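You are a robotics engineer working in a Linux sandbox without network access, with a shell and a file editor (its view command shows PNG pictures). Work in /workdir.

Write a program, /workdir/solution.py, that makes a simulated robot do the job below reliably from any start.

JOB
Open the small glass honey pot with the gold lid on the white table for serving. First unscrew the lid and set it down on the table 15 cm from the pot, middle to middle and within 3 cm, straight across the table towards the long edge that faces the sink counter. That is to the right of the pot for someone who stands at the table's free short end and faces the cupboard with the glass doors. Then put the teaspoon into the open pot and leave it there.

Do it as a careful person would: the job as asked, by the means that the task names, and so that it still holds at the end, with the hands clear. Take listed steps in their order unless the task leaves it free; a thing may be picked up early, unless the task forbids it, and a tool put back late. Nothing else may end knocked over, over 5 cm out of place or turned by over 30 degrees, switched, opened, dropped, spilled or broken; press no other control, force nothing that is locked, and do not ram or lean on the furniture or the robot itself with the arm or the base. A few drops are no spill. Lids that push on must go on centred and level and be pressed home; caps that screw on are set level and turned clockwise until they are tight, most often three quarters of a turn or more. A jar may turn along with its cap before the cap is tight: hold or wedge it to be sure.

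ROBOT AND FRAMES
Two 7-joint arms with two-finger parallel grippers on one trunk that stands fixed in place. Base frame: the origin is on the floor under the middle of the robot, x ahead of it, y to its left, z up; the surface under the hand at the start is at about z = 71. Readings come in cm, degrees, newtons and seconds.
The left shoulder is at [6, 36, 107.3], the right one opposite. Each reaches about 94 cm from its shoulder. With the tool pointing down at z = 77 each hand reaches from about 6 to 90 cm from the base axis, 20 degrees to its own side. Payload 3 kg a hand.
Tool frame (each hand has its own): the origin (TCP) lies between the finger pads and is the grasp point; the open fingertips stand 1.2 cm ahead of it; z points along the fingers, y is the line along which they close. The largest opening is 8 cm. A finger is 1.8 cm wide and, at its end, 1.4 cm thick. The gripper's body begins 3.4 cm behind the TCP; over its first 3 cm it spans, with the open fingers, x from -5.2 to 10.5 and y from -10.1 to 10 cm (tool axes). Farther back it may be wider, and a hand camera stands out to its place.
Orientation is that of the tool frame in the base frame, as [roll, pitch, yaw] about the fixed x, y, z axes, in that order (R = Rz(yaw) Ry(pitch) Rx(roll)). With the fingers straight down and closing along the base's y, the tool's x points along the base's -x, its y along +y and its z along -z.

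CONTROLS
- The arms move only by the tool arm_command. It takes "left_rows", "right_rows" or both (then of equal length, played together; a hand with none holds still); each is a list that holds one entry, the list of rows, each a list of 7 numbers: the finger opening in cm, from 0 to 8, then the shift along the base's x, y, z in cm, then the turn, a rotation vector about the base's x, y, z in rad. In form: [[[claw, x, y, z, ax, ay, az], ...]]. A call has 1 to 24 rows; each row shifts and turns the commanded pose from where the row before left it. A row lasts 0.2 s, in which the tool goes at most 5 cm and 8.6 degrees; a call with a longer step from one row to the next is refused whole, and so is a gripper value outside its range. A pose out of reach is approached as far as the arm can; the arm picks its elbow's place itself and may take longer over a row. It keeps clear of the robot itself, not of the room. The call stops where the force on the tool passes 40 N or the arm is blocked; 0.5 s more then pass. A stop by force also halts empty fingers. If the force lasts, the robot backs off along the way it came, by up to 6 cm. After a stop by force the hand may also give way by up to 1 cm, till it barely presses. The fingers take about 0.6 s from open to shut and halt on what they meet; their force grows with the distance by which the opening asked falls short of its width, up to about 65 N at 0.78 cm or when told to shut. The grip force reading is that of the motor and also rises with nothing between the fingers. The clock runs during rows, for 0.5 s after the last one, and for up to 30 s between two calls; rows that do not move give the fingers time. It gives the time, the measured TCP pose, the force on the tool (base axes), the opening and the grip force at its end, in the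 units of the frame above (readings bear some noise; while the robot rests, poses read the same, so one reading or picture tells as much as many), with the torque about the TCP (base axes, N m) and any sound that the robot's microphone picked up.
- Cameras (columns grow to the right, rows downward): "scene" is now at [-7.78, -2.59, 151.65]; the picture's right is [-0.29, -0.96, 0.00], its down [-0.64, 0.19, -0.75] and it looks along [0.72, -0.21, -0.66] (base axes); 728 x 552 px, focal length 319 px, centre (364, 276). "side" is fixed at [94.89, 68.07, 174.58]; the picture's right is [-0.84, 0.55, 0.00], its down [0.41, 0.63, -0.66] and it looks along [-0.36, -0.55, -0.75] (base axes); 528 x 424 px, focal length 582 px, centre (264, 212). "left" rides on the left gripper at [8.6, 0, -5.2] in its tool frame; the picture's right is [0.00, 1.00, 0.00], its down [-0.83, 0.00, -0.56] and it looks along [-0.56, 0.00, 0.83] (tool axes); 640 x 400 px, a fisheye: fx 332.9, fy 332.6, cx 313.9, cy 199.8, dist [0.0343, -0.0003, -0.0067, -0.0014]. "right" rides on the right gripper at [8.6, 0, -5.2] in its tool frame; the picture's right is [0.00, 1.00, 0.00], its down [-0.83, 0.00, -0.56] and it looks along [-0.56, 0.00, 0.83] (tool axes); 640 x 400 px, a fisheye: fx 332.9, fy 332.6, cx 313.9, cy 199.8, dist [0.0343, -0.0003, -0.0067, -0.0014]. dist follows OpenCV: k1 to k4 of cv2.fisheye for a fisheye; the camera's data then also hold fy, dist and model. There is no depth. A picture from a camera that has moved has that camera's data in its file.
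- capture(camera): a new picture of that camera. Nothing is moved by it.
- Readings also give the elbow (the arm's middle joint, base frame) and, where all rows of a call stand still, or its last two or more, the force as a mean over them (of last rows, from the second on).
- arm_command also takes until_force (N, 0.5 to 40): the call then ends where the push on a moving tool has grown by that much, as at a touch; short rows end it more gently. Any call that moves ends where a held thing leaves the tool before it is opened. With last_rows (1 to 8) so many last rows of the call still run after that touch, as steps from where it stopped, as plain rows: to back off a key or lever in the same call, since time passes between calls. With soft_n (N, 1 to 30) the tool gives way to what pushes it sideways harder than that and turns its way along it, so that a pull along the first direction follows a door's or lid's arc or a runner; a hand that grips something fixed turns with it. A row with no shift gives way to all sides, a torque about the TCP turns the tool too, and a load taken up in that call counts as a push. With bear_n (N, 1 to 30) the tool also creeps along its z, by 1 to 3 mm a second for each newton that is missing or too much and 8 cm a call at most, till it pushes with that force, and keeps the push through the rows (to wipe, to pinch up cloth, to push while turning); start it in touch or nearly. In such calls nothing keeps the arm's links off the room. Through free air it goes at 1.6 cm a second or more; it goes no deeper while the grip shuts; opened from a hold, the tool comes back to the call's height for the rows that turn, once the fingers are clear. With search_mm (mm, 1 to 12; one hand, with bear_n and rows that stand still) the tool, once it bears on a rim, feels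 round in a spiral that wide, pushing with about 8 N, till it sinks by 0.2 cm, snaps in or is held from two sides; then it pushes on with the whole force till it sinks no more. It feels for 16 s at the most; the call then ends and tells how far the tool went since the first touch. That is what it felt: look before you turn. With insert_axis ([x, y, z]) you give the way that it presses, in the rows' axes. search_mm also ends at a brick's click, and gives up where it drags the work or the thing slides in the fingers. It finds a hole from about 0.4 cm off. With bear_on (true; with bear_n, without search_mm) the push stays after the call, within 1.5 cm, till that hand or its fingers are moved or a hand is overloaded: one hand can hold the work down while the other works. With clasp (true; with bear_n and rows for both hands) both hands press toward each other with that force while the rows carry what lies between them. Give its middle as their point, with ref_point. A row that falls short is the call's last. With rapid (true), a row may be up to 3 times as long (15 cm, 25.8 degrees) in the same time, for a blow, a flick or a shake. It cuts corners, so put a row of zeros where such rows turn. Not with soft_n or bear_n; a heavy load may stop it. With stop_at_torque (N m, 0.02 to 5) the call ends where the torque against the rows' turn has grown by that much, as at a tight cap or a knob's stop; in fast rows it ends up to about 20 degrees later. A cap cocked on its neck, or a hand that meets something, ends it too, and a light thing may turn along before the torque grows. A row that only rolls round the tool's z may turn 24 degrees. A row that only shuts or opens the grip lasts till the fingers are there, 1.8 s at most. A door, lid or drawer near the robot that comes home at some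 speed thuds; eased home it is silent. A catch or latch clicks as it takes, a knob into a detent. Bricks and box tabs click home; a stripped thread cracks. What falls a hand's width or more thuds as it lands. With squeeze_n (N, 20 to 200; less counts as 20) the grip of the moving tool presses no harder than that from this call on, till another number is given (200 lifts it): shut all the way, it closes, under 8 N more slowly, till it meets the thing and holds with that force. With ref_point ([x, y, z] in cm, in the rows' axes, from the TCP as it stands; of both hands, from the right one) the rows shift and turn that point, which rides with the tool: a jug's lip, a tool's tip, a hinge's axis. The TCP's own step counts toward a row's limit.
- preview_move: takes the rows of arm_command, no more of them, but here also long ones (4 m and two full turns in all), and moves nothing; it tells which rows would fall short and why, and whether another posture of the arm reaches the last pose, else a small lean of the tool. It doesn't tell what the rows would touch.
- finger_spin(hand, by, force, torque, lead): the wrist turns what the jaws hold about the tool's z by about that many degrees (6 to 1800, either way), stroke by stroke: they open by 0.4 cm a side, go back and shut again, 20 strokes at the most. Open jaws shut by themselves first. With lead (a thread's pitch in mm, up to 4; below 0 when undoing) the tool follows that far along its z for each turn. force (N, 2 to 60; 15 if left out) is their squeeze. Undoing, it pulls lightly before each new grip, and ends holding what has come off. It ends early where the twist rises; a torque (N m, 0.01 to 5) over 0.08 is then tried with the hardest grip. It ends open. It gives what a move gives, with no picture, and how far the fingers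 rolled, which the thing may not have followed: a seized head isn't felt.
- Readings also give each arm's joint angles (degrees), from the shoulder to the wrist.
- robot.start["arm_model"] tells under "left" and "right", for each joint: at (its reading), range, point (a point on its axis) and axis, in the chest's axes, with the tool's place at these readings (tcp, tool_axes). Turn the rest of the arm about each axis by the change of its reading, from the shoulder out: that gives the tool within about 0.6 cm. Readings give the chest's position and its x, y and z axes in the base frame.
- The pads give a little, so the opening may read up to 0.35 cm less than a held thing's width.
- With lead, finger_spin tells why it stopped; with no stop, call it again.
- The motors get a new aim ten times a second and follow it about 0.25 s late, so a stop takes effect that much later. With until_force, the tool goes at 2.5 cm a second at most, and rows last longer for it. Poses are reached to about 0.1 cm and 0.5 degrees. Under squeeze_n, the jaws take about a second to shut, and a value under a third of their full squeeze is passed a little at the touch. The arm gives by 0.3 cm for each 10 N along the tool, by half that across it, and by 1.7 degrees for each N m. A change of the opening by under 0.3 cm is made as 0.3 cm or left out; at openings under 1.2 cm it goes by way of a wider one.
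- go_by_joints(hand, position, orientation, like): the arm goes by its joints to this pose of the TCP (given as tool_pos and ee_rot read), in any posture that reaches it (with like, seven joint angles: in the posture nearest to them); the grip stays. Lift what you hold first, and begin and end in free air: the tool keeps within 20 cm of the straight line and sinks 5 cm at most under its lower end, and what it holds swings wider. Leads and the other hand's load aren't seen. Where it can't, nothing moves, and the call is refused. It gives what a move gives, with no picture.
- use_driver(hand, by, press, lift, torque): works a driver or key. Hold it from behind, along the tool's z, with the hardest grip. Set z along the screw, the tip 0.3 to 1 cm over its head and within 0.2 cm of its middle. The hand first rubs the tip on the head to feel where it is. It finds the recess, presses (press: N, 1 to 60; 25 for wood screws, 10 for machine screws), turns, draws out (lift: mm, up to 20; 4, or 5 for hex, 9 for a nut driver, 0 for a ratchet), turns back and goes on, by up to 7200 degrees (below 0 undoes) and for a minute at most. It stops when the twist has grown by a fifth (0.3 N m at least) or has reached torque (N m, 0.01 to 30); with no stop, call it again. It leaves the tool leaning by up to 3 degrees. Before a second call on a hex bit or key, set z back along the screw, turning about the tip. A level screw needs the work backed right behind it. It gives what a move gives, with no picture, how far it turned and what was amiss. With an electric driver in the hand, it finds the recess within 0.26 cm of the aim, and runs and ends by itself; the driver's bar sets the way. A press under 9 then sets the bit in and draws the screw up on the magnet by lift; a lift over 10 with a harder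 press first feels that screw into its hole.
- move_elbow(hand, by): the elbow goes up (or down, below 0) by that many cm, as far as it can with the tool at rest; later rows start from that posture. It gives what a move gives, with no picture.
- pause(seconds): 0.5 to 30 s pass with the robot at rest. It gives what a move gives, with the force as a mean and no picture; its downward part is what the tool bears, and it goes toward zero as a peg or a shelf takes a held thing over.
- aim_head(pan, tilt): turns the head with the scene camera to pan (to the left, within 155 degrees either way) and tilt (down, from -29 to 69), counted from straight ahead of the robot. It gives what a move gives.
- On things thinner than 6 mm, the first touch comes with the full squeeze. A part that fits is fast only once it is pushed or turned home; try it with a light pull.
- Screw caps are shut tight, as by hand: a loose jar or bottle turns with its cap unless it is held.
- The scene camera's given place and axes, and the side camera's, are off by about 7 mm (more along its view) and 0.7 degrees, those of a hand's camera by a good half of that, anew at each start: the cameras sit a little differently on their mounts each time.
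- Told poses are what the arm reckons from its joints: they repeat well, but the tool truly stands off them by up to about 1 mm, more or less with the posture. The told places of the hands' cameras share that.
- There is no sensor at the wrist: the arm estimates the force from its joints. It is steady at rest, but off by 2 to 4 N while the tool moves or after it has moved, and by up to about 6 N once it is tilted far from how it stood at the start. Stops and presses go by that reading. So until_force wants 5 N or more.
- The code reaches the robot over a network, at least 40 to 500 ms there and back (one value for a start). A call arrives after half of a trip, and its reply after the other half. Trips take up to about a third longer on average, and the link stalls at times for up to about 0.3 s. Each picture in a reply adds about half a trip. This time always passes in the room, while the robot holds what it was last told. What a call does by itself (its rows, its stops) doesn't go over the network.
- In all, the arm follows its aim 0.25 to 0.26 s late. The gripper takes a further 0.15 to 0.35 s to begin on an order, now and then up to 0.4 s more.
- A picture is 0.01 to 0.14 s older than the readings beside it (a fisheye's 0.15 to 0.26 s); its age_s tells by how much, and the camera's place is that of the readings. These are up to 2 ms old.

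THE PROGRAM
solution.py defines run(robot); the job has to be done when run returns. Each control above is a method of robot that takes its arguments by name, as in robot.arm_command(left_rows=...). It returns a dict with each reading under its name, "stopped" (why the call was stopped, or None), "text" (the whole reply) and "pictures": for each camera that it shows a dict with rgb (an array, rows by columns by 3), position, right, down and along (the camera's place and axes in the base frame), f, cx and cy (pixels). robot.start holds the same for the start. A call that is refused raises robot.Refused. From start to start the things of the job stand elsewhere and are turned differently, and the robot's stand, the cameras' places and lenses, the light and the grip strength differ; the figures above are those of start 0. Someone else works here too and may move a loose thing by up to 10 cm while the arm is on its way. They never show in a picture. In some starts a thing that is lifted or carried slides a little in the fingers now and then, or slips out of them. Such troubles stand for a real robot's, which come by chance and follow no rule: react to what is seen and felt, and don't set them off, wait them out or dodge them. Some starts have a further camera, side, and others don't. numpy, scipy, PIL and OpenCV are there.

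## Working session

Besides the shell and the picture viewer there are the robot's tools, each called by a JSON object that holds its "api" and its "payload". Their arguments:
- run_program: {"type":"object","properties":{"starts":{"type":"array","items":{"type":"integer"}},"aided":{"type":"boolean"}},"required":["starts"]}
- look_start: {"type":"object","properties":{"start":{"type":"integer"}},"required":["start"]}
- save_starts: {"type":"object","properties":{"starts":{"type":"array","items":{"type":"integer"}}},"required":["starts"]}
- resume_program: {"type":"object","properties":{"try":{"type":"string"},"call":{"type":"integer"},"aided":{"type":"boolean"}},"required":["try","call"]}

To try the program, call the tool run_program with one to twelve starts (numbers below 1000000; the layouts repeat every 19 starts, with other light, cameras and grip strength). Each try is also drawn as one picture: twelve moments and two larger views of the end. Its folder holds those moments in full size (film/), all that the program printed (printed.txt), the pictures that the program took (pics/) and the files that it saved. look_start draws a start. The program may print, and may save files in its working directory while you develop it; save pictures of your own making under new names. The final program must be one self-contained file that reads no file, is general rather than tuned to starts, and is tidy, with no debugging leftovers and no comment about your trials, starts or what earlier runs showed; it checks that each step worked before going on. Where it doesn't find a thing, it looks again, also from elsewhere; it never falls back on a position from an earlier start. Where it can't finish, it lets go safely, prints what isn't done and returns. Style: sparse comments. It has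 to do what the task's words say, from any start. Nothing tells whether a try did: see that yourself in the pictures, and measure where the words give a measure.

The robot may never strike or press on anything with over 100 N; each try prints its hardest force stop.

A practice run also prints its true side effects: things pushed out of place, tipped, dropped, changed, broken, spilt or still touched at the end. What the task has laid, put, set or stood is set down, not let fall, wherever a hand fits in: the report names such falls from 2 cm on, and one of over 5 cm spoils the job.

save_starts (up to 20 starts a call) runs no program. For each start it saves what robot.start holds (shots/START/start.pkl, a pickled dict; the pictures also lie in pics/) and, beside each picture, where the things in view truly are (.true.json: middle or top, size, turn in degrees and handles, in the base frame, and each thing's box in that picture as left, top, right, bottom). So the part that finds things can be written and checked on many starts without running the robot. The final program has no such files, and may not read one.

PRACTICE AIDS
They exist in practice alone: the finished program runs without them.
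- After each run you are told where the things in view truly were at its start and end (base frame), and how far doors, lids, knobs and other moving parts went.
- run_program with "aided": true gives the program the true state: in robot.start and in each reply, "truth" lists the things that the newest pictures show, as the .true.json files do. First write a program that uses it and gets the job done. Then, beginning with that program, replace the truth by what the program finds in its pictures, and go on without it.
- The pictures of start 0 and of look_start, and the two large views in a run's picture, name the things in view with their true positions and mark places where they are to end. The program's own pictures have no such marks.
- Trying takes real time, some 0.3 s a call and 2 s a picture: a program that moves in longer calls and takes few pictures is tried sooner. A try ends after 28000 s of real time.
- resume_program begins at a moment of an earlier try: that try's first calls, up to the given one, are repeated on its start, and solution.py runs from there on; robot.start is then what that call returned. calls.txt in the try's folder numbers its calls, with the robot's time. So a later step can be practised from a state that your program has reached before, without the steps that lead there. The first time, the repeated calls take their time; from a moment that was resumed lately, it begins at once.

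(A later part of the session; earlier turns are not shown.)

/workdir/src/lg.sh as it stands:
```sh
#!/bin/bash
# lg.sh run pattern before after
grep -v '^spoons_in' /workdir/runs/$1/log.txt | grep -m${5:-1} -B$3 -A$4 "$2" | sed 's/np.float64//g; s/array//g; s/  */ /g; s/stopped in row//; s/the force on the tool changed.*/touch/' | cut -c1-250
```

```bash
cd /workdir/runs; grep -h 'PRINT stroke' 01[23]*/log.txt | awk '{printf "%s:%s ", $3,$5} END {print ""}'; ../src/lg.sh 013_start3 'not where it lay' 12 12; for s in 1 3 5 6 7 8; do echo == $s; grep '^begin' 013_start$s/log.txt | grep -v 'cost [0-9.]* [0-9]* \[\[[^]]*\]\]$' | sed 's/np.float64//g' | cut -c1-260; done; grep -h PREVIEW 013*/log.txt | cut -c1-300 | head; ls 013_start4/film
```

```text
0:15.1 1:9.7 2:15.0 3:12.2 4:4.3 0:12.4 1:13.8 2:15.7 3:9.7 4:-0.5 0:16.1 1:14.4 2:15.7 3:16.2 4:0.5 0:11.8 1:9.4 2:11.4 3:9.9 4:0.2 0:13.1 1:13.6 2:10.9 3:12.9 4:0.6 0:16.3 1:15.4 2:13.8 3:14.4 4:7.1 0:12.0 1:11.1 2:12.3 3:12.8 4:3.0 0:13.5 1:9.0 2:13.2 3:11.0 4:4.6 0:14.0 1:10.5 2:13.0 3:11.9 4:1.0 0:12.6 1:11.9 2:13.0 3:12.7 4:1.7 
spoon_near (0.1s) -> ((([ 95.77, 24.93, 140. ]), (0.41272732024103415)), ([ 91. , 26.8, 71.7, -47. , 0. ]))
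 114 202s arm_c left n2 [89.31 26.97 92.65 -0.15 15.5 ] w 7.95 F [ 1.5 -0.6 -0.7] q [ 6. 58. 0. 54. -3. 52. -172.]
 115 204s arm_c left n7 [ 70.86 21.44 100.88 -0.27 15.4 ] w 7.95 F [ 1.1 -0.9 2.4] q [ 13. 17. 0. 110. -6. 38. -163.]
 116 212s go_by left n [ 70.18 23.29 101.04 -46.74 35. ] w 7.95 F [-0.1 -1.9 0.4] q [ 19. 14. -10. 118. 51. 29. 102.]
begin (0.0s) -> left cost 3.9 0 [[88.9, 29.5, 81.5, -47.0, 35.0], [88.9, 29.5, 72.5, -47.0, 35.0], [88.9, 29.5, 76.5, -47.0, 35.0], [79.4, 29.9, 91.0, -92.0, -10.0], [80.9, 11.3, 93.6, -137.0, -55.0], [80.9, 11.3, 82.0, -137.0, -55.0]]
 118 214s arm_c left n1 [ 70.21 23.3 100.99 -46.74 35. ] w 2.61 F [-0.2 -1.5 0.6] q [ 19. 14. -10. 118. 51. 29. 102.]
 119 217s arm_c left n10 [ 88.87 29.51 81.45 -47.44 34.9 ] w 2.61 F [-0.7 -1.3 2.3] q [ 6. 64. -6. 63. 51. 37. 100.]
 120 217s captu left
spoon_near (0.1s) -> ((([ 91.12, 26.71, -46. ]), (0.7608855612936053)), ([ 91. , 26.8, 71.7, -47. , 0. ]))
 121 219s arm_c left n2 [ 88.7 29.25 75.62 -45.97 35.2 ] w 2.61 F [ 0.7 -1.8 2.5] q [ 5. 71. -4. 58. 52. 34. 99.]
 122 219s captu left
spoon_near (0.1s) -> ((([ 91.92, 27.81, -43. ]), (0.24681731561086082)), ([ 82.7, 28.7, 71.7, -41. , 13. ]))
PRINT Looking again: the teaspoon is not where it lay
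 123 220s arm_c left n2 [ 88.63 29.2 77.53 -45.94 35.1 ] w 2.61 F [ 0.3 -2.1 1.7] q [ 5. 68. -4. 61. 52. 34. 99.]
 124 223s arm_c left n9 [ 70.3 23.24 100.93 -45.78 35.1 ] w 2.61 F [ 2. -2.2 3.2] q [ 16. 13. -6. 118. 50. 27. 103.]
 125 225s go_by left n [ 73.37 9.38 100.96 -90.15 15.5 ] w 2.61 F [0.8 1.2 1.5] q [ 15. 32. 4. 84. 14. 60. 102.]
begin (0.0s) -> left cost 1.2 27 [[77.7, 10.0, 96.7, 270.0, 15.5]]
 127 227s arm_c left n1 [ 73.36 9.39 100.97 269.95 15.6 ] w 8.01 F [0.4 1.1 1.8] q [ 15. 32. 4. 84. 14. 60. 102.]
 128 228s arm_c left n2 [ 77.74 9.94 96.69 269.83 15.5 ] w 8.01 F [ 0.1 -1.2 2.3] q [ 14. 43. 4. 72. 14. 61. 100.]
 129 228s captu left
lid_in (0.0s) -> (([70.62, 0.78, 71.68]), ([ 70.6, 0.9, 71.7, 165. , 0. ]))
pot_near (0.0s) -> ((([81.3, 11.7]), 1.0), ([ 81.3, 11.7, 75.8, -135. , 0. ]))
spoon_in_pot (0.0s) -> (0.0, ([ 82.7, 28.7, 71.7, -41. , 13. ]))
 130 229s arm_c left n2 [ 77.7 9.96 98.74 269.95 15.5 ] w 8.01 F [-0.1 -0.2 0. ] q [ 14. 42. 4. 71. 14. 63. 101.]
 131 230s arm_c left n3 [ 73.44 9.42 100.94 270.03 15.5 ] w 8.01 F [ 1. -0.9 0.3] q [ 15. 32. 4. 84. 14. 60. 102.]
== 1
begin (0.0s) -> left cost 0.5 4 [[62.9, 10.7, 89.0, -60.0, 86.0], [64.4, 8.1, 76.5, -60.0, 86.0], [68.7, 0.5, 76.5, -60.0, 86.0], [68.7, 0.5, 76.5, -60.0, 86.0]]
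begin (0.0s) -> right cost 0.5 6 [[69.1, 0.4, 88.0, -89.9, -25.0], [69.1, 0.4, 81.0, -89.9, -25.0], [69.1, 0.4, 81.0, -29.9, -25.0], [69.1, 0.4, 85.0, -29.9, -25.0], [58.5, -10.4, 84.0, -89.9, -25.0], [58.5, -10.4, 72.4, -89.9, -25.0]]
begin (0.0s) -> left cost 4.4 ((0.8), np.int64(-30)) [[83.6, 14.0, 81.5, 50.0, 35.0], [83.6, 14.0, 72.5, 50.0, 35.0], [83.6, 14.0, 74.7, 50.0, 35.0], [83.6, 14.7, 74.7, 46.0, 35.0], [83.7, 15.4, 74.7, 30.0, 35.0], [83.7, 15.4, 72.5, 30.0, 35.0]]
begin (0.0s) -> left cost 1.0 0 [[79.8, 13.3, 81.5, 35.0, 35.0], [79.8, 13.3, 72.5, 35.0, 35.0], [79.8, 13.3, 76.5, 35.0, 35.0], [74.6, 7.1, 91.0, 42.5, -10.0], [69.4, 0.9, 93.6, 50.0, -55.0], [69.4, 0.9, 82.0, 50.0, -55.0]]
== 3
begin (0.0s) -> left cost 4.9 31 [[78.2, 23.3, 89.0, -75.0, 86.0], [78.9, 20.4, 76.5, -75.0, 86.0], [81.2, 12.0, 76.5, -75.0, 86.0], [69.9, 5.3, 76.5, -75.0, 86.0]]
begin (0.0s) -> right cost 1.7 97 [[70.0, 4.9, 88.0, -105.2, -25.0], [70.0, 4.9, 81.0, -105.2, -25.0], [70.0, 4.9, 81.0, -45.2, -25.0], [70.0, 4.9, 85.0, -45.2, -25.0], [63.0, -7.2, 84.0, -45.2, -25.0], [63.0, -7.2, 72.4, -45.2, -25.0]]
begin (0.0s) -> left cost 0.4 158 [[63.3, -6.3, 82.5, 90.0, 20.0], [63.3, -6.3, 72.5, 90.0, 20.0], [63.3, -6.3, 74.5, 90.0, 20.0], [70.6, 1.2, 74.5, 90.0, 20.0], [70.6, 1.2, 72.5, 90.0, 20.0]]
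begin (0.0s) -> left cost 3.9 0 [[88.9, 29.5, 81.5, -47.0, 35.0], [88.9, 29.5, 72.5, -47.0, 35.0], [88.9, 29.5, 76.5, -47.0, 35.0], [79.4, 29.9, 91.0, -92.0, -10.0], [80.9, 11.3, 93.6, -137.0, -55.0], [80.9, 11.3, 82.0, -137.0, -55.0]]
begin (0.0s) -> left cost 3.7 0 [[79.7, 31.1, 81.5, -40.0, 35.0], [79.7, 31.1, 72.5, -40.0, 35.0], [79.7, 31.1, 76.5, -40.0, 35.0], [69.3, 21.2, 91.0, -85.0, -10.0], [80.9, 11.2, 93.6, -130.0, -55.0], [80.9, 11.2, 82.0, -130.0, -55.0]]
== 5
begin (0.0s) -> left cost 4.3 47 [[77.6, 8.6, 89.0, -45.0, 86.0], [79.7, 6.5, 76.5, -45.0, 86.0], [85.8, 0.3, 76.5, -45.0, 86.0], [69.9, 0.3, 76.5, -75.0, 86.0]]
begin (0.0s) -> right cost 0.3 7 [[70.1, -0.1, 88.0, -105.3, -25.0], [70.1, -0.1, 81.0, -105.3, -25.0], [70.1, -0.1, 81.0, -45.3, -25.0], [70.1, -0.1, 85.0, -45.3, -25.0], [75.3, -10.4, 84.0, -45.3, -25.0], [75.3, -10.4, 72.4, -45.3, -25.0]]
begin (0.0s) -> left cost 1.5 0 [[54.0, 6.9, 81.5, 47.0, 35.0], [54.0, 6.9, 72.5, 47.0, 35.0], [54.0, 6.9, 76.5, 47.0, 35.0], [58.8, 3.8, 91.0, 84.5, -10.0], [85.6, 0.6, 93.6, 122.0, -55.0], [85.6, 0.6, 82.0, 122.0, -55.0]]
== 6
begin (0.0s) -> right cost 1.6 12 [[67.5, 7.7, 89.0, 60.0, 86.0], [69.0, 10.3, 76.5, 60.0, 86.0], [73.4, 17.8, 76.5, 60.0, 86.0], [73.4, 17.8, 76.5, 60.0, 86.0]]
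begin (0.0s) -> left cost 1.6 49 [[73.5, 17.9, 88.0, 45.2, -25.0], [73.5, 17.9, 81.0, 45.2, -25.0], [73.5, 17.9, 81.0, 105.2, -25.0], [73.5, 17.9, 85.0, 105.2, -25.0], [85.7, 24.9, 84.0, 105.2, -25.0], [85.7, 24.9, 72.4, 105.2, -25.0]]
begin (0.0s) -> left cost 3.6 87 [[85.4, 25.1, 82.5, 45.0, 20.0], [85.4, 25.1, 72.5, 45.0, 20.0], [85.4, 25.1, 84.5, 45.0, 20.0], [63.1, 7.6, 84.5, 45.0, 20.0], [63.1, 7.6, 72.5, 45.0, 20.0]]
begin (0.0s) -> right cost 1.6 0 [[70.4, -3.6, 81.5, -25.0, 35.0], [70.4, -3.6, 72.5, -25.0, 35.0], [70.4, -3.6, 76.5, -25.0, 35.0], [66.5, -2.5, 91.0, -62.5, -10.0], [73.6, 17.6, 93.6, -100.0, -55.0], [73.6, 17.6, 82.0, -100.0, -55.0]]
== 7
begin (0.0s) -> left cost 1.9 7 [[61.4, -12.6, 89.0, -15.0, 86.0], [64.3, -13.3, 76.5, -15.0, 86.0], [72.7, -15.6, 76.5, -15.0, 86.0], [72.7, -15.6, 76.5, -15.0, 86.0]]
begin (0.0s) -> right cost 1.9 180 [[73.1, -15.7, 88.0, -59.8, -25.0], [73.1, -15.7, 81.0, -59.8, -25.0], [73.1, -15.7, 81.0, 0.2, -25.0], [73.1, -15.7, 85.0, 0.2, -25.0], [73.1, -29.7, 84.0, -59.8, -25.0], [73.1, -29.7, 72.4, -59.8, -25.0]]
begin (0.0s) -> right cost 0.4 398 [[72.9, -29.6, 82.5, 240.0, 20.0], [72.9, -29.6, 72.5, 240.0, 20.0], [72.9, -29.6, 74.5, 240.0, 20.0], [62.6, -26.2, 74.5, 240.0, 20.0], [62.6, -26.2, 72.5, 240.0, 20.0]]
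begin (0.0s) -> left cost 3.6 0 [[77.9, 12.2, 81.5, -116.0, 35.0], [77.9, 12.2, 72.5, -116.0, 35.0], [77.9, 12.2, 76.5, -116.0, 35.0], [64.3, -1.8, 91.0, -138.5, -10.0], [72.6, -15.8, 93.6, -161.0, -55.0], [72.6, -15.8, 82.0, -161.0, -55.0]]
== 8
begin (0.0s) -> left cost 2.8 40 [[72.9, 7.8, 89.0, -60.0, 86.0], [74.4, 5.2, 76.5, -60.0, 86.0], [78.7, -2.4, 76.5, -60.0, 86.0], [69.8, 0.3, 76.5, -60.0, 86.0]]
begin (0.0s) -> right cost 0.2 7 [[70.0, -0.0, 88.0, -89.9, -25.0], [70.0, -0.0, 81.0, -89.9, -25.0], [70.0, -0.0, 81.0, -29.9, -25.0], [70.0, -0.0, 85.0, -29.9, -25.0], [68.2, -13.3, 84.0, -29.9, -25.0], [68.2, -13.3, 72.4, -29.9, -25.0]]
begin (0.0s) -> left cost 4.9 0 [[75.8, 25.7, 81.5, -15.0, 35.0], [75.8, 25.7, 72.5, -15.0, 35.0], [75.8, 25.7, 76.5, -15.0, 35.0], [77.2, 11.9, 91.0, 45.0, -10.0], [78.6, -1.9, 93.6, 105.0, -55.0], [78.6, -1.9, 82.0, 105.0, -55.0]]
00_0s.png
01_13s.png
02_31s.png
03_51s.png
04_67s.png
05_85s.png
06_97s.png
07_119s.png
08_143s.png
09_170s.png
10_203s.png
11_236s.png
```

```bash
cd /workdir/src; ls -la; cat build.sh; wc -l *.py; cat a_base.py b_cam.py
```

```text
total 180
drwxr-xr-x  2 agent agent  4096 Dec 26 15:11 .
drwxr-xr-x 10 agent agent  4096 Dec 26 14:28 ..
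-rw-r--r--  1 agent agent  4330 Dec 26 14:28 a_base.py
-rw-r--r--  1 agent agent  1810 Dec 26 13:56 b_cam.py
-rwxr-xr-x  1 agent agent   410 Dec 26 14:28 build.sh
-rw-r--r--  1 agent agent  4677 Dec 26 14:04 c2_table.py
-rw-r--r--  1 agent agent  5438 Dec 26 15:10 c3_spoon.py
-rw-r--r--  1 agent agent  5069 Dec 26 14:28 c_see.py
-rw-r--r--  1 agent agent  1313 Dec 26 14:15 d0_grasp.py
-rw-r--r--  1 agent agent  2928 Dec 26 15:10 d1_pot.py
-rw-r--r--  1 agent agent 16474 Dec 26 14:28 d_plan.py
-rw-r--r--  1 agent agent  5814 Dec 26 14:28 e_bot.py
-rw-r--r--  1 agent agent 14159 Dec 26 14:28 f_job.py
-rwxr-xr-x  1 agent agent   246 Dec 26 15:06 lg.sh
-rw-r--r--  1 agent agent   382 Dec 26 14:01 t1.py
-rw-r--r--  1 agent agent  1344 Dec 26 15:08 t10.py
-rw-r--r--  1 agent agent  1180 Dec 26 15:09 t11.py
-rw-r--r--  1 agent agent   731 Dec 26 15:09 t12.py
-rw-r--r--  1 agent agent  1409 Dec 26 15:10 t13.py
-rw-r--r--  1 agent agent  1114 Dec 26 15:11 t14.py
-rw-r--r--  1 agent agent   696 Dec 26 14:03 t2.py
-rw-r--r--  1 agent agent   711 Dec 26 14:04 t2b.py
-rw-r--r--  1 agent agent  1026 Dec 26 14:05 t3.py
-rw-r--r--  1 agent agent  1301 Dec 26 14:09 t4.py
-rw-r--r--  1 agent agent   567 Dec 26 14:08 t5.py
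-rw-r--r--  1 agent agent  2226 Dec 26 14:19 t6.py
-rw-r--r--  1 agent agent   350 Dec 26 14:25 t7.py
-rw-r--r--  1 agent agent   988 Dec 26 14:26 t8.py
-rw-r--r--  1 agent agent   118 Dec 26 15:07 t9.py
-rw-r--r--  1 agent agent  1971 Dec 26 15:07 tdata.py
-rw-r--r--  1 agent agent   598 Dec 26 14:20 tdbg.py
-rw-r--r--  1 agent agent   986 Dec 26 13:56 x_collect.py
-rw-r--r--  1 agent agent  3807 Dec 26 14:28 x_dev.py
#!/bin/bash
cd /workdir/src
cat a_base.py b_cam.py c_see.py c2_table.py c3_spoon.py d0_grasp.py $(ls d1_pot.py 2>/dev/null) d_plan.py e_bot.py f_job.py > ../solution.py
if [ "$1" = aided ]; then echo "OVERRIDE = True" >> ../solution.py; cat x_dev.py >> ../solution.py; fi
if [ "$1" = dev ]; then echo "OVERRIDE = False" >> ../solution.py; cat x_dev.py >> ../solution.py; fi
python -m py_compile ../solution.py
  107 a_base.py
   42 b_cam.py
   92 c2_table.py
   96 c3_spoon.py
  113 c_see.py
   28 d0_grasp.py
   58 d1_pot.py
  268 d_plan.py
  127 e_bot.py
  316 f_job.py
   13 t1.py
   27 t10.py
   20 t11.py
   16 t12.py
   27 t13.py
   19 t14.py
   18 t2.py
   17 t2b.py
   20 t3.py
   24 t4.py
   15 t5.py
   38 t6.py
    5 t7.py
   19 t8.py
    4 t9.py
   41 tdata.py
   11 tdbg.py
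   24 x_collect.py
   87 x_dev.py
 1692 total
"""Opens the honey pot, sets its lid down beside it and stands the teaspoon in it."""
import math
from collections import namedtuple

import cv2
import numpy as np
from scipy import ndimage
from scipy.optimize import least_squares
from scipy.spatial.distance import cdist
from scipy.spatial.transform import Rotation as Rot

SIDES = ("left", "right")
OTHER = {"left": "right", "right": "left"}
UP = np.array([0.0, 0.0, 1.0])

TABLE = 71.0
POT_R, POT_H, POT_FLOOR, RIM_R = 3.5, 9.6, 0.4, 2.55
LID_R, LID_H, LID_TOP, LID_AWAY = 2.87, 1.36, 9.9, 15.0


def unit(v):
    v = np.asarray(v, float)
    return v / np.linalg.norm(v, axis=-1, keepdims=True)


def heading(degrees):
    a = np.radians(degrees)
    return np.stack([np.cos(a), np.sin(a), 0 * a], -1)


def bearing(v):
    v = np.asarray(v, float)
    return np.degrees(np.arctan2(v[..., 1], v[..., 0]))


def wrap(degrees):
    return (degrees + 180) % 360 - 180


def gap(a, b):
    return np.linalg.norm(np.asarray(a, float)[..., :2] - np.asarray(b, float)[..., :2], axis=-1)


def pose(xy, z, azimuth, lean=0.0):
    """x, y, z of the TCP, the azimuth of the hand's camera side, and the lean of the
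    fingers from straight down towards that side. The jaws close level."""
    xy = np.asarray(xy, float)
    return np.stack(np.broadcast_arrays(xy[..., 0], xy[..., 1], z, azimuth, lean), -1).astype(float)


def axes_of(poses):
    side, lean = heading(poses[..., 3]), np.radians(poses[..., 4:])
    return np.stack([side * np.cos(lean) + UP * np.sin(lean), heading(poses[..., 3] - 90), side * np.sin(lean) - UP * np.cos(lean)], -1)


def moved(poses, shift):
    shift = np.asarray(shift, float)
    return poses + np.concatenate([shift, 0 * shift[..., :2]], -1)


def choices(*options):
    """Every combination of the options, one flat array each."""
    return [a.ravel() for a in np.meshgrid(*options, indexing="ij")]


REST = {"left": pose((40, 44), 106, 180), "right": pose((40, -44), 106, 180)}


class Arm:
    def __init__(self, start, side):
        model = start["arm_model"][side]
        axes = np.array(start["chest axes"], float).T
        origin = np.array(start["chest position"], float)
        self.q0 = np.radians(model["at"])
        self.low, self.high = np.radians(model["range"]).T
        self.point = np.array(model["point"], float) @ axes.T + origin
        self.axis = unit(np.array(model["axis"], float) @ axes.T)
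        self.tcp = axes @ np.array(model["tcp"], float) + origin
        self.R0 = Rot.from_matrix(axes @ np.array(model["tool_axes"], float).T).as_matrix()
        self.K = np.array([np.cross(np.eye(3), a) for a in self.axis])
        self.shoulder = self.point[0]
        self.point[6] += self.axis[6] * ((self.point[5] - self.point[6]) @ self.axis[6])
        self.rest = self.ik(REST[side][:3], axes_of(REST[side]), np.radians([[0, -20, 0, 140, 0, 55, 0]]), 30)[0][0]

    def fk(self, q):
        """For rows of joint angles: the TCP, the tool's axes, the joints' points and their axes."""
        d = np.atleast_2d(q) - self.q0
        R, t = np.tile(np.eye(3), (len(d), 1, 1)), np.zeros((len(d), 3))
        points, axes = np.empty((2, len(d), 7, 3))
        for j, K in enumerate(self.K):
            points[:, j], axes[:, j] = R @ self.point[j] + t, R @ self.axis[j]
            R = R @ (np.eye(3) + np.sin(d[:, j, None, None]) * K + (1 - np.cos(d[:, j, None, None])) * (K @ K))
            t = points[:, j] - R @ self.point[j]
        return R @ self.tcp + t, R @ self.R0, points, axes

    def ik(self, p, R, q, steps):
        """Damped least squares from the seeds q. The last joint is left unlimited."""
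        low, high = self.low + 0.07, self.high - 0.07
        low[3], low[6], high[6] = math.radians(33), -99, 99
        for step in range(steps + 1):
            P, Q, points, axes = self.fk(q)
            error = np.concatenate([(p - P) / 30, Rot.from_matrix(R @ Q.transpose(0, 2, 1)).as_rotvec()], 1)
            if step == steps:
                return q, np.linalg.norm(error, axis=1) < 0.01, points
            J = np.concatenate([np.cross(axes, P[:, None] - points) / 30, axes], 2)
            dq = (J @ np.linalg.solve(J.transpose(0, 2, 1) @ J + 0.003 * np.eye(6), error[..., None]))[..., 0]
            q = np.clip(q + dq * np.minimum(1, 0.5 / (np.abs(dq).max(1, keepdims=True) + 1e-9)), low, high)


def project(pic, pts):
    d = np.asarray(pts, float) - pic["position"]
    x, y, z = d @ pic["right"], d @ pic["down"], d @ pic["along"]
    if pic.get("model") == "fisheye":
        r = np.maximum(np.hypot(x, y), 1e-9)
        t = np.minimum(np.arctan2(r, z), 1.45)
        k = pic["dist"]
        s = t * (1 + k[0] * t ** 2 + k[1] * t ** 4 + k[2] * t ** 6 + k[3] * t ** 8) / r
    else:
        s = 1 / np.maximum(z, 1e-3)
    return np.stack([pic["cx"] + pic["f"] * x * s, pic["cy"] + pic.get("fy", pic["f"]) * y * s], -1)


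def rays(pic, px):
    px = np.asarray(px, float)
    x, y = (px[..., 0] - pic["cx"]) / pic["f"], (px[..., 1] - pic["cy"]) / pic.get("fy", pic["f"])
    z = np.ones_like(x)
    if pic.get("model") == "fisheye":
        r = np.maximum(np.hypot(x, y), 1e-9)
        t, k = r.copy(), pic["dist"]
        for _ in range(8):
            t = r / (1 + k[0] * t ** 2 + k[1] * t ** 4 + k[2] * t ** 6 + k[3] * t ** 8)
        x, y, z = x * np.sin(t) / r, y * np.sin(t) / r, np.cos(t)
    d = x[..., None] * pic["right"] + y[..., None] * pic["down"] + z[..., None] * pic["along"]
    return d / np.linalg.norm(d, axis=-1, keepdims=True)


def on_level(pic, px, z):
    d = rays(pic, px)
    return pic["position"] + d * ((z - pic["position"][2]) / np.minimum(d[..., 2], -1e-3))[..., None]


def sample(pic, pts, image=None):
    """The picture's values at a grid of points in space, and where they are in view."""
    image = pic["rgb"] if image is None else image
    px = project(pic, pts).astype(np.float32)
    h, w = image.shape[:2]
    seen = (px[..., 0] > 1) & (px[..., 0] < w - 2) & (px[..., 1] > 1) & (px[..., 1] < h - 2)
    px = np.clip(px, -5, 5000)
    return cv2.remap(image.astype(np.float32), px[..., 0], px[..., 1], cv2.INTER_LINEAR, borderMode=cv2.BORDER_REPLICATE), seen
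```

```bash
cd /workdir/src; cat e_bot.py
```

```text
SURVEY = {"left": pose((48, 17), 112, 180, -6), "right": pose((48, -17), 112, 180, -6)}


class Hitch(Exception):
    """A step did not go as planned."""


class Bot:
    """Moves the hands through poses and takes pictures with their mounting errors removed."""

    def __init__(self, robot):
        self.robot, self.now = robot, dict(robot.start)
        self.arms = {side: Arm(robot.start, side) for side in SIDES}
        self.claw = {side: min(8.0, float(self.read(side, "gripper_width"))) for side in SIDES}
        self.aim = dict(REST)
        self.shots = {side: [(robot.start["pictures"][side], *self.frame(side))] for side in SIDES}
        self.mount = {side: np.zeros(6) for side in SIDES}
        self.trail = {side: [] for side in SIDES}
        self.busy = set(SIDES)

    def call(self, name, **args):
        reply = getattr(self.robot, name)(**args)
        self.now.update(reply)
        return reply

    def read(self, side, name):
        return np.array(self.now[f"{side}_{name}"], float)

    def frame(self, side):
        return self.read(side, "tool_pos"), Rot.from_euler("xyz", self.read(side, "ee_rot"), degrees=True).as_matrix()

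    def place(self, side):
        p, R = self.frame(side)
        azimuth = self.aim[side][3] + wrap(bearing(R[:, 1]) + 90 - self.aim[side][3])
        return pose(p, p[2], azimuth, math.degrees(math.atan2(R[2, 0], -R[2, 2])))

    def picture(self, side):
        pic = self.call("capture", camera=side)["pictures"][side]
        if self.claw[side] == 8 and len(self.shots[side]) < 4:
            self.shots[side].append((pic, *self.frame(side)))
            error = mount_error(self.shots[side])
            self.mount[side] = self.mount[side] if error is None else error
        return shifted(pic, *self.frame(side), self.mount[side])

    def rows(self, side, keys, step, turn, braced=False):
        way = finely(np.array([self.aim[side] if braced else self.place(side), *keys]), step, turn)
        R = axes_of(way)
        R[0] = R[0] if braced else self.frame(side)[1]
        turns = Rot.from_matrix(R[1:] @ R[:-1].transpose(0, 2, 1)).as_rotvec()
        return np.column_stack([np.full(len(turns), self.claw[side]), np.diff(way[:, :3], axis=0), turns]).tolist()

    def play(self, side, rows, **options):
        for i in range(0, len(rows), 24):
            stopped = self.call("arm_command", **{side + "_rows": [rows[i:i + 24]]}, **options)["stopped"]
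            if stopped:
                return stopped

    def go(self, side, *keys, step=3.0, turn=7.0, braced=False, **options):
        """braced: the hand is under load, so the rows start from its last aim, not from where it is."""
        stopped = self.play(side, self.rows(side, keys, step, turn, braced), **options)
        self.aim[side] = keys[-1]
        miss = np.abs(self.place(side) - keys[-1])
        if stopped or (miss > [1, 1, 1, 6, 6]).any():
            raise Hitch(stopped or f"the {side} hand fell short")

    def carry(self, side, *keys, **options):
        """Like go, for a hand that holds something; it keeps the way back."""
        for key in keys:
            self.go(side, key, **options)
            self.trail[side].append(key)
            if self.read(side, "gripper_width") < 0.12:
                raise Hitch(f"the {side} hand has lost its hold")

    def land(self, side, key, slack=0.3):
        """Lowers the hand until it touches at about this pose; tells how far above the pose it stopped."""
        self.go(side, moved(key, UP * (slack + 1)), step=2.0)
        for _ in range(3):
            self.play(side, self.rows(side, [moved(key, -UP * 0.6)], 0.12, 2.0), until_force=6)
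            self.aim[side] = self.place(side)
            if self.aim[side][2] < key[2] + slack:
                break
        return self.aim[side][2] - key[2]

    def grip(self, side, opening):
        if opening != self.claw[side]:
            self.claw[side] = float(opening)
            self.play(side, [[self.claw[side], 0, 0, 0, 0, 0, 0]])
        self.aim[side] = self.place(side)
        self.trail[side] = [] if opening else [self.aim[side]]
        return self.read(side, "gripper_width")

    def swing(self, side, key, joints):
        angles = Rot.from_matrix(axes_of(key)).as_euler("xyz", degrees=True)
        try:
            stopped = self.call("go_by_joints", hand=side, position=key[:3].tolist(), orientation=angles.tolist(),
                                like=np.degrees(joints).tolist())["stopped"]
        except self.robot.Refused:
            return False
        self.aim[side] = key
        self.busy.add(side)
        return not stopped

    def can_follow(self, side, keys):
        rows = self.rows(side, keys, 15.0, 30.0)[:24]
        return "every row is in reach" in self.robot.preview_move(**{side + "_rows": [rows]})["text"]

    def let_go(self, side):
        self.grip(side, min(8.0, self.read(side, "gripper_width") + 1.8))

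    def put_back(self, side):
        """Takes what the hand holds back along its way to where it was gripped."""
        trail = self.trail[side]
        if self.read(side, "gripper_width") > 0.12 and len(trail) > 1:
            self.go(side, *trail[:0:-1], step=2.0)
            self.play(side, self.rows(side, trail[:1], 0.4, 4.0), until_force=8)
        self.let_go(side)

    def withdraw(self, side):
        """Backs the hand away from whatever it stands at, and raises it."""
        here = self.place(side)
        if here[2] < STAGE_Z - 3:
            back = -axes_of(here)[:, 2]
            away = moved(here, back * 9 if here[4] > 70 else back * 2 if here[4] < -30 else UP * 2)
            self.play(side, self.rows(side, [away], 1.5, 7.0) )
            self.play(side, self.rows(side, [pose(away, TABLE + 18, *away[3:]) if away[2] < TABLE + 18 else away, staging(away)], 4.0, 7.0))
```

```bash
cd /workdir/src; cat f_job.py; cat x_dev.py
```

```text
LID_LEVELS = TABLE + LID_TOP - LID_H / 2, TABLE + LID_H / 2
SPOON_SURE = 0.45


class Job:
    def __init__(self, robot):
        self.bot = Bot(robot)
        self.table = self.planner = self.pot = self.lid = self.spoon = None
        self.capped, self.served = True, False
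        self.tried, self.ruled_out = [], []

    def goal(self):
        return self.pot + LID_AWAY * self.table.right[:2]

    def things(self, pot=True, lid=True, spoon=True):
        return ((pot_shape(self.pot) if pot else []) + (lid_shape(self.lid) if lid and not self.capped else [])
                + (spoon_shape(self.spoon) if spoon and self.spoon is not None else []))

    def undone(self):
        steps = (("unscrewing the lid", not self.capped), ("setting the lid beside the pot", not self.capped and gap(self.lid, self.goal()) < 2.5),
                 ("putting the teaspoon into the pot", self.served))
        return [name for name, done in steps if not done]

    # Getting about

    def begin(self, plans):
        """Brings a hand to the start of the best plan that it can follow; plans like earlier ones come later."""
        def cost(plan):
            alike = [old for old in self.tried if old.side == plan.side and old.path.shape == plan.path.shape
                     and (np.abs(wrap(old.path - plan.path)) < [3, 3, 3, 20, 10]).all()]
            return plan.cost + 3 * len(alike)

        plans = [plan for plan in plans if plan.cost < 20]
        for _ in range(min(8, len(plans))):
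            plan = min(plans, key=cost)
            self.tried.append(plan)
            if not self.bot.trail[OTHER[plan.side]]:
                self.rest(OTHER[plan.side])
            self.bot.withdraw(plan.side)
            if self.bot.swing(plan.side, plan.path[0], plan.joints[0]) and self.bot.can_follow(plan.side, plan.path[1:]):
                return plan
        raise Hitch("no safe way to get there")

    def rest(self, side):
        if side in self.bot.busy:
            self.bot.withdraw(side)
            if self.bot.swing(side, REST[side], self.bot.arms[side].rest):
                self.bot.busy.discard(side)

    def let_go(self):
        """Sets down what the hands still hold, the upper hand first."""
        for side in sorted(SIDES, key=lambda side: self.bot.place(side)[4]):
            if self.bot.trail[side]:
                try:
                    self.bot.put_back(side)
                except Hitch:
                    self.bot.put_back(side)
                self.rest(side)

    # Looking

    def overview(self):
        pics = []
        for side in SIDES:
            self.bot.withdraw(side)
        for side in SIDES:
            self.rest(OTHER[side]) if self.bot.place(OTHER[side])[1] * SURVEY[side][1] > -8 * 17 else None
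            self.bot.swing(side, SURVEY[side], self.bot.arms[side].rest)
            self.bot.grip(side, 8)
        self.bot.call("aim_head", pan=-5, tilt=48)
        return [self.bot.picture(side) for side in SIDES] + [self.bot.call("capture", camera="scene")["pictures"]["scene"]]

    def look(self, point, z=TABLE):
        plan = self.begin(self.planner.looking(point, z, self.things()))
        self.bot.grip(plan.side, 8)
        self.bot.go(plan.side, plan.path[1], step=4.0)
        return self.bot.picture(plan.side)

    def lid_in(self, pics):
        """The middle of the best lid in the pictures, on the pot or on the table; None if there is none."""
        fits = [(*fit(z), "dist" in pic) for pic in pics for fit in lids(pic) for z in LID_LEVELS]
        fits = [(misfit + 0.1 * (not close), middle) for middle, misfit, close in fits
                if misfit < 0.17 and (self.table is None or self.table.margin(middle) > 0)]
        return min(fits, key=lambda fit: fit[0])[1] if fits else None

    def sweep(self):
        xy = Grid((48, -36), (95, 45), 18.0).xy.reshape(-1, 2)
        return sorted(xy[self.table.margin(xy) > -4], key=lambda point: gap(point, self.pot))

    def survey(self):
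        pics = self.overview()
        lid = self.lid_in(pics)
        if lid is None:
            raise Hitch("no lid in view")
        self.pot = self.lid = lid[:2]
        self.table = Table(pics, lid)
        spoons = spoons_in(pics, self.table, (70, 0), 45)
        grid = Grid((20, -70), (140, 60), 0.5)
        self.planner = Planner(self.bot.arms, self.table, grid, np.zeros(grid.xy.shape[:2], bool))
        self.find_spoon([spoon for _, spoon in spoons[:3]])
        self.planner = Planner(self.bot.arms, self.table, grid, clutter(pics[:2], self.table, grid, self.things()))

    def spoon_hints(self, first):
        yield from first
        yield from (spoon for _, spoon in spoons_in(self.overview(), self.table, (70, 0), 45)[:3])
        yield from self.sweep()

    def find_spoon(self, hints):
        self.spoon = None
        for hint in self.spoon_hints(hints):
            try:
                pic = self.look(hint[:2])
            except Hitch:
                continue
            found = [spoon_near(pic, spoon, 0.6, 6) for _, spoon in spoons_in([pic], self.table, hint, 18)[:4]]
            found = [(spoon, score) for spoon, score in found if score > SPOON_SURE
                     and not any(gap(spoon, old) < 1 and abs(wrap(spoon[2] - old[2])) < 10 for old in self.ruled_out)]
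            if found:
                self.spoon = max(found, key=lambda f: f[1])[0]
                return
        raise Hitch("the teaspoon is nowhere to be seen")

    def find_lid(self, pic):
        lid = self.lid_in([pic])
        for point in [self.lid, None, *self.sweep()]:
            if lid is not None:
                return lid
            if point is None:
                point = self.lid_in(self.overview())
            if point is not None:
                lid = self.lid_in([self.look(point[:2])])
        raise Hitch("the lid is nowhere to be seen")

    def find_pot(self, pic):
        for _ in range(4):
            pot, score = pot_near(pic, self.pot, 11)
            if score > POT_SURE:
                return pot, pic
            pic = self.look(self.pot, TABLE + 6)
        raise Hitch("the open pot is nowhere to be seen")

    def review(self):
        """Looks at how things stand."""
        pic = self.look(self.pot if self.capped or gap(self.lid, self.pot) > 20 else (2 * self.pot + self.lid) / 3, TABLE + 6)
        lid = self.find_lid(pic)
        self.lid, self.capped = lid[:2], lid[2] > TABLE + 5
        if self.capped:
            self.pot = self.lid
        else:
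            self.pot, pic = self.find_pot(pic)
            self.served = spoon_in_pot(pic, self.pot) > STANDING_SURE

    # Working

    def sight_lid(self, side, expected):
        """How far the lid is from where a hand on its way to it expects it."""
        lid = self.lid_in([self.bot.picture(side)])
        if lid is None or gap(lid, expected) > 1.5 or (lid[2] > TABLE + 5) != self.capped:
            raise Hitch("the lid is not where it was")
        return np.append(lid[:2] - expected[:2], 0)

    def open_pot(self):
        bot, things = self.bot, self.things(pot=False)
        hold = self.begin([hold._replace(cost=cost) for cost, hold, _ in self.planner.opening(self.pot, self.goal(), things)])
        side, (_, high, low, grip, work) = hold.side, hold.path
        bot.grip(side, 8)
        shift = np.zeros(3)
        for key in (high, low, low + (grip - low) / 3):
            bot.go(side, moved(key, shift), step=2.5)
            shift = self.sight_lid(side, self.pot)
        bot.go(side, moved(grip, shift), step=1.5, until_force=12)
        if abs(bot.grip(side, 0) - 2 * POT_R) > 0.5:
            raise Hitch("the pot is not in the jaws")
        self.pot = self.lid = self.pot + shift[:2]
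        if gap(work, grip) > 1 or work[3] != grip[3]:
            bot.carry(side, moved(bot.aim[side], UP * 0.4), moved(work, UP * 0.4), step=2.0)
            bot.go(side, work, step=0.2)
        here = bot.place(side)
        under = here[:2] + HOLD_SHORT * heading(here[3])[:2]
        hold = hold._replace(path=np.array([*hold.path[:3], moved(grip, shift), here]), joints=[np.radians(bot.read(side, "joint angles"))])
        top = self.begin(self.planner.unscrewing(hold, under, self.goal(), things))
        self.unscrew(top, under)
        self.set_lid(top.side, *top.path[4:])

    def unscrew(self, plan, under):
        bot, side = self.bot, plan.side
        bot.grip(side, 7.6)
        bot.go(side, plan.path[1])
        shift = self.sight_lid(side, under) / 2
        first, last = moved(plan.path[2:4], shift)
        bot.go(side, moved(first, UP * 2))
        bot.go(side, first, step=1.0, until_force=12)
        for stroke in range(12):
            if abs(bot.grip(side, 0) - 2 * LID_R) > 0.5:
                raise Hitch("the lid is not in the jaws")
            last = moved(last, UP * 0.04)
            bot.go(side, last, turn=5.0, braced=True)
            bot.trail[side] = [last]
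            before = bot.read(OTHER[side], "contact_force")[2] - bot.read(side, "contact_force")[2]
            bot.go(side, moved(last, UP * 0.6), step=0.2, braced=True)
            pull = bot.read(OTHER[side], "contact_force")[2] - bot.read(side, "contact_force")[2] - before
            print(f"stroke {stroke} pull {pull:.1f}")
            if pull < 8:
                return bot.carry(side, moved(last, UP * 2), step=0.5, until_force=12)
            bot.go(side, last, step=0.3, braced=True)
            bot.grip(side, 7.6)
            bot.go(side, pose(first, last[2], *first[3:]), turn=8.0)
        raise Hitch("the lid does not come off")

    def set_lid(self, side, *keys):
        self.bot.carry(side, *keys[:-1])
        if self.bot.land(side, keys[-1], 0.5) > 1.5:
            raise Hitch("something lies under the lid")
        self.bot.let_go(side)
        self.lid, self.capped = keys[-1][:2], False
        self.rest(side)

    def move_lid(self):
        plan = self.begin(self.planner.lid_carry(self.lid, self.goal(), self.things(lid=False)))
        bot, side = self.bot, plan.side
        bot.grip(side, 8)
        bot.go(side, plan.path[1])
        take, lift = moved(plan.path[2:4], self.sight_lid(side, self.lid))
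        bot.go(side, moved(take, UP * 2.5))
        bot.go(side, take, step=0.5, until_force=8)
        if abs(bot.grip(side, 0) - 2 * LID_R) > 0.5:
            raise Hitch("the lid is not in the jaws")
        self.set_lid(side, lift, *plan.path[4:])

    def take_spoon(self, plan, opening):
        """Follows the plan down to the lying spoon, looking on the way, and lifts it."""
        bot, side, take = self.bot, plan.side, plan.path[2]
        bot.grip(side, opening)
        for height in (9, 3):
            bot.go(side, moved(take, UP * height))
            spoon, score = spoon_near(bot.picture(side), self.spoon, 1.2, 9, whole=False)
            if score < SPOON_SURE:
                self.ruled_out.append(self.spoon)
                raise Hitch("the teaspoon is not where it lay")
            turn = spoon[2] - self.spoon[2]
            xy = spoon[:2] + (take - np.append(self.spoon, [0, 0]))[:2] @ spoon_axes(turn)[:2, :2]
            take, self.spoon = pose(xy, take[2], take[3] + turn, take[4]), spoon
        if bot.land(side, take) > 0.3:
            raise Hitch("something lies under the fingers")
        if bot.grip(side, 0) < 0.25:
            raise Hitch("the teaspoon is not in the jaws")
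        self.ruled_out = []
        bot.carry(side, pose(take, plan.path[3, 2], *take[3:]), step=1.5)

    def move_spoon(self):
        self.find_spoon([] if self.spoon is None else [self.spoon])
        things = self.things(spoon=False)
        plans = self.planner.standing(self.spoon[None], self.pot, things)
        if not plans or plans[0].cost > 5:
            plans += self.planner.shifting(self.spoon, self.pot, things)
        plan = self.begin(plans)
        if isinstance(plan.index, tuple):
            self.take_spoon(plan, spoon_opening(*plan.index))
            self.bot.carry(plan.side, *plan.path[4:6])
            self.bot.land(plan.side, plan.path[6])
            self.bot.let_go(plan.side)
            self.spoon = np.append(plan.path[6, :2], 0)
        else:
            self.take_spoon(plan, spoon_opening(HANDLE, wrap(plan.path[2, 3] - self.spoon[2])))
            self.bot.carry(plan.side, *plan.path[4:6])
            self.insert(plan.side)

    def insert(self, side):
        """Lowers the upright spoon into the pot in steps, checking how it sits in the fingers."""
        bot = self.bot
        for before, after in ((POT_H + 2, POT_H - 2.5), (POT_H - 2.5, POT_FLOOR + 0.5)):
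            pic = bot.picture(side)
            (slide, droop), score = spoon_held(pic, *bot.frame(side))
            if score < HELD_SURE:
                raise Hitch("the teaspoon is not in the hand as it should be")
            if before < POT_H:
                pot, score = pot_near(pic, self.pot, 1.5)
                if score < POT_SURE:
                    raise Hitch("the teaspoon is not in the pot's mouth")
            upright = pose(self.pot, 0, bot.aim[side][3], TAKE_LEAN + droop - 90)
            at = lambda height: moved(upright, UP * (TABLE + height + 2) - axes_of(upright) @ held_point([5, 0, 0.9], slide, droop))
            bot.carry(side, at(before), step=1.5)
            bot.carry(side, at(after), step=0.5, until_force=8)
        bot.grip(side, 2.0)
        self.spoon = None

    def work(self):
        for _ in range(16):
            try:
                if self.planner is None:
                    self.survey()
                self.review()
                if self.capped:
                    self.open_pot()
                elif gap(self.lid, self.goal()) > 1.2:
                    self.move_lid()
                elif not self.served:
                    self.move_spoon()
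                else:
                    return
            except Hitch as hitch:
                print(f"Looking again: {hitch}")
            self.let_go()


def run(robot):
    job = Job(robot)
    try:
        job.work()
    finally:
        job.let_go()
        for side in SIDES:
            job.rest(side)
    print("Not done: " + ", ".join(job.undone()) if job.undone() else "Done.")


import pickle, time
np.set_printoptions(precision=2, suppress=True, linewidth=220)
LOG = open("log.txt", "w")
DATA = []
TRUTH = {}
def log(*a):
    print(*a, file=LOG); LOG.flush()
_print = print
def print(*a, **k):
    if "file" not in k: _print("PRINT", *a, file=LOG)
    _print(*a, **k) if "file" in k or not str(a[0]).startswith("stroke") else None
def true(name):
    t = TRUTH.get(name)
    return None if t is None else np.array([*t["centre"], t["yaw"], t["tilt"]])
N = [0]
_call = Bot.call
def call(self, name, **args):
    r = _call(self, name, **args); N[0] += 1
    for t in r.get("truth", []):
        if "centre" in t: TRUTH[t["name"]] = t
    side = args.get("hand") or ("left" if "left_rows" in args else "right" if "right_rows" in args else args.get("camera"))
    msg = f"{N[0]} {self.now['clock']:.0f}s {name[:5]} {side}"
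    if side in SIDES and name != "capture":
        rows = args.get(side + "_rows")
        msg += f" n{len(rows[0]) if rows else ''} {self.place(side)} w {self.read(side, 'gripper_width')} F {self.read(side, 'contact_force')} q {np.round(self.read(side, 'joint angles'))}"
    if r.get("stopped"): msg += " STOP " + r["stopped"][:110]
    for k in r:
        if "sound" in k or "hear" in k: msg += f" SOUND {r[k]}"
    log("   ", msg)
    return r
Bot.call = call
_can = Bot.can_follow
def can(self, side, keys):
    N[0] += 1
    rows = self.rows(side, keys, 15.0, 30.0)[:24]
    text = self.robot.preview_move(**{side + "_rows": [rows]})["text"]
    if "every row is in reach" not in text: log("    PREVIEW", text[:400])
    return "every row is in reach" in text
Bot.can_follow = can
_pic = Bot.picture
def picture(self, side):
    import sys
    pic = _pic(self, side)
    names = [sys._getframe(k).f_code.co_name for k in range(1, 6)]
    pic["n"] = N[0]
    DATA.append(dict(n=N[0], tag=[n for n in names if n not in ("wrapper", "<listcomp>")][:2], side=side, pic=pic, frame=self.frame(side), claw=self.claw[side],
                     truth={k: true(k) for k in ("honey jar", "lid", "teaspoon")}))
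    return pic
Bot.picture = picture
def traced(owner, name, show=lambda r: r):
    f = getattr(owner, name) if not isinstance(owner, dict) else owner[name]
    def wrapper(*a, **k):
        t = time.process_time()
        r = f(*a, **k)
        log(f"{name} ({time.process_time() - t:.1f}s) ->", show(r))
        return r
    owner.__setitem__(name, wrapper) if isinstance(owner, dict) else setattr(owner, name, wrapper)
if OVERRIDE:
    POT_SURE = STANDING_SURE = HELD_SURE = 0.5
    def pot_near(pic, guess, reach):
        t = true("honey jar"); return t[:2], float(gap(t, guess) < reach)
    def spoon_in_pot(pic, pot):
        t = true("teaspoon"); return float(gap(t, pot) < 3 and t[2] > 74)
    def spoon_held(pic, p, R):
        c = R.T @ (true("teaspoon")[:3] - p)
        g = lattice((3, 0.05), (50, 0.5)).reshape(-1, 2)
        d = np.linalg.norm(held_point([0, 0, 0.68], g[:, 0], g[:, 1]) - c, axis=1)
        return g[d.argmin()], float(d.min() < 1)
G = globals()
traced(G, "pot_near", lambda r: (r, true("honey jar")))
traced(G, "spoon_in_pot", lambda r: (r, true("teaspoon")))
traced(G, "spoon_held")
traced(G, "spoon_near", lambda r: (r, true("teaspoon")))
traced(G, "spoons_in", lambda r: [(round(float(s), 2), v) for s, v in r[:3]])
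traced(Job, "lid_in", lambda r: (r, true("lid")))
traced(Job, "begin", lambda r: f"{r.side} cost {r.cost:.1f} {r.index} {np.round(r.path[1:], 1).tolist()}")
for n in ("opening", "unscrewing", "lid_carry", "shifting"):
    if n != "unscrewing": traced(Planner, n, lambda r: [round(float(p[0]), 1) for p in r[:3]])
_run = run
def run(robot):
    try:
        _run(robot)
    finally:
        log("END", {k: true(k) for k in ("honey jar", "lid", "teaspoon")})
        pickle.dump(DATA, open("data.pkl", "wb"))
```

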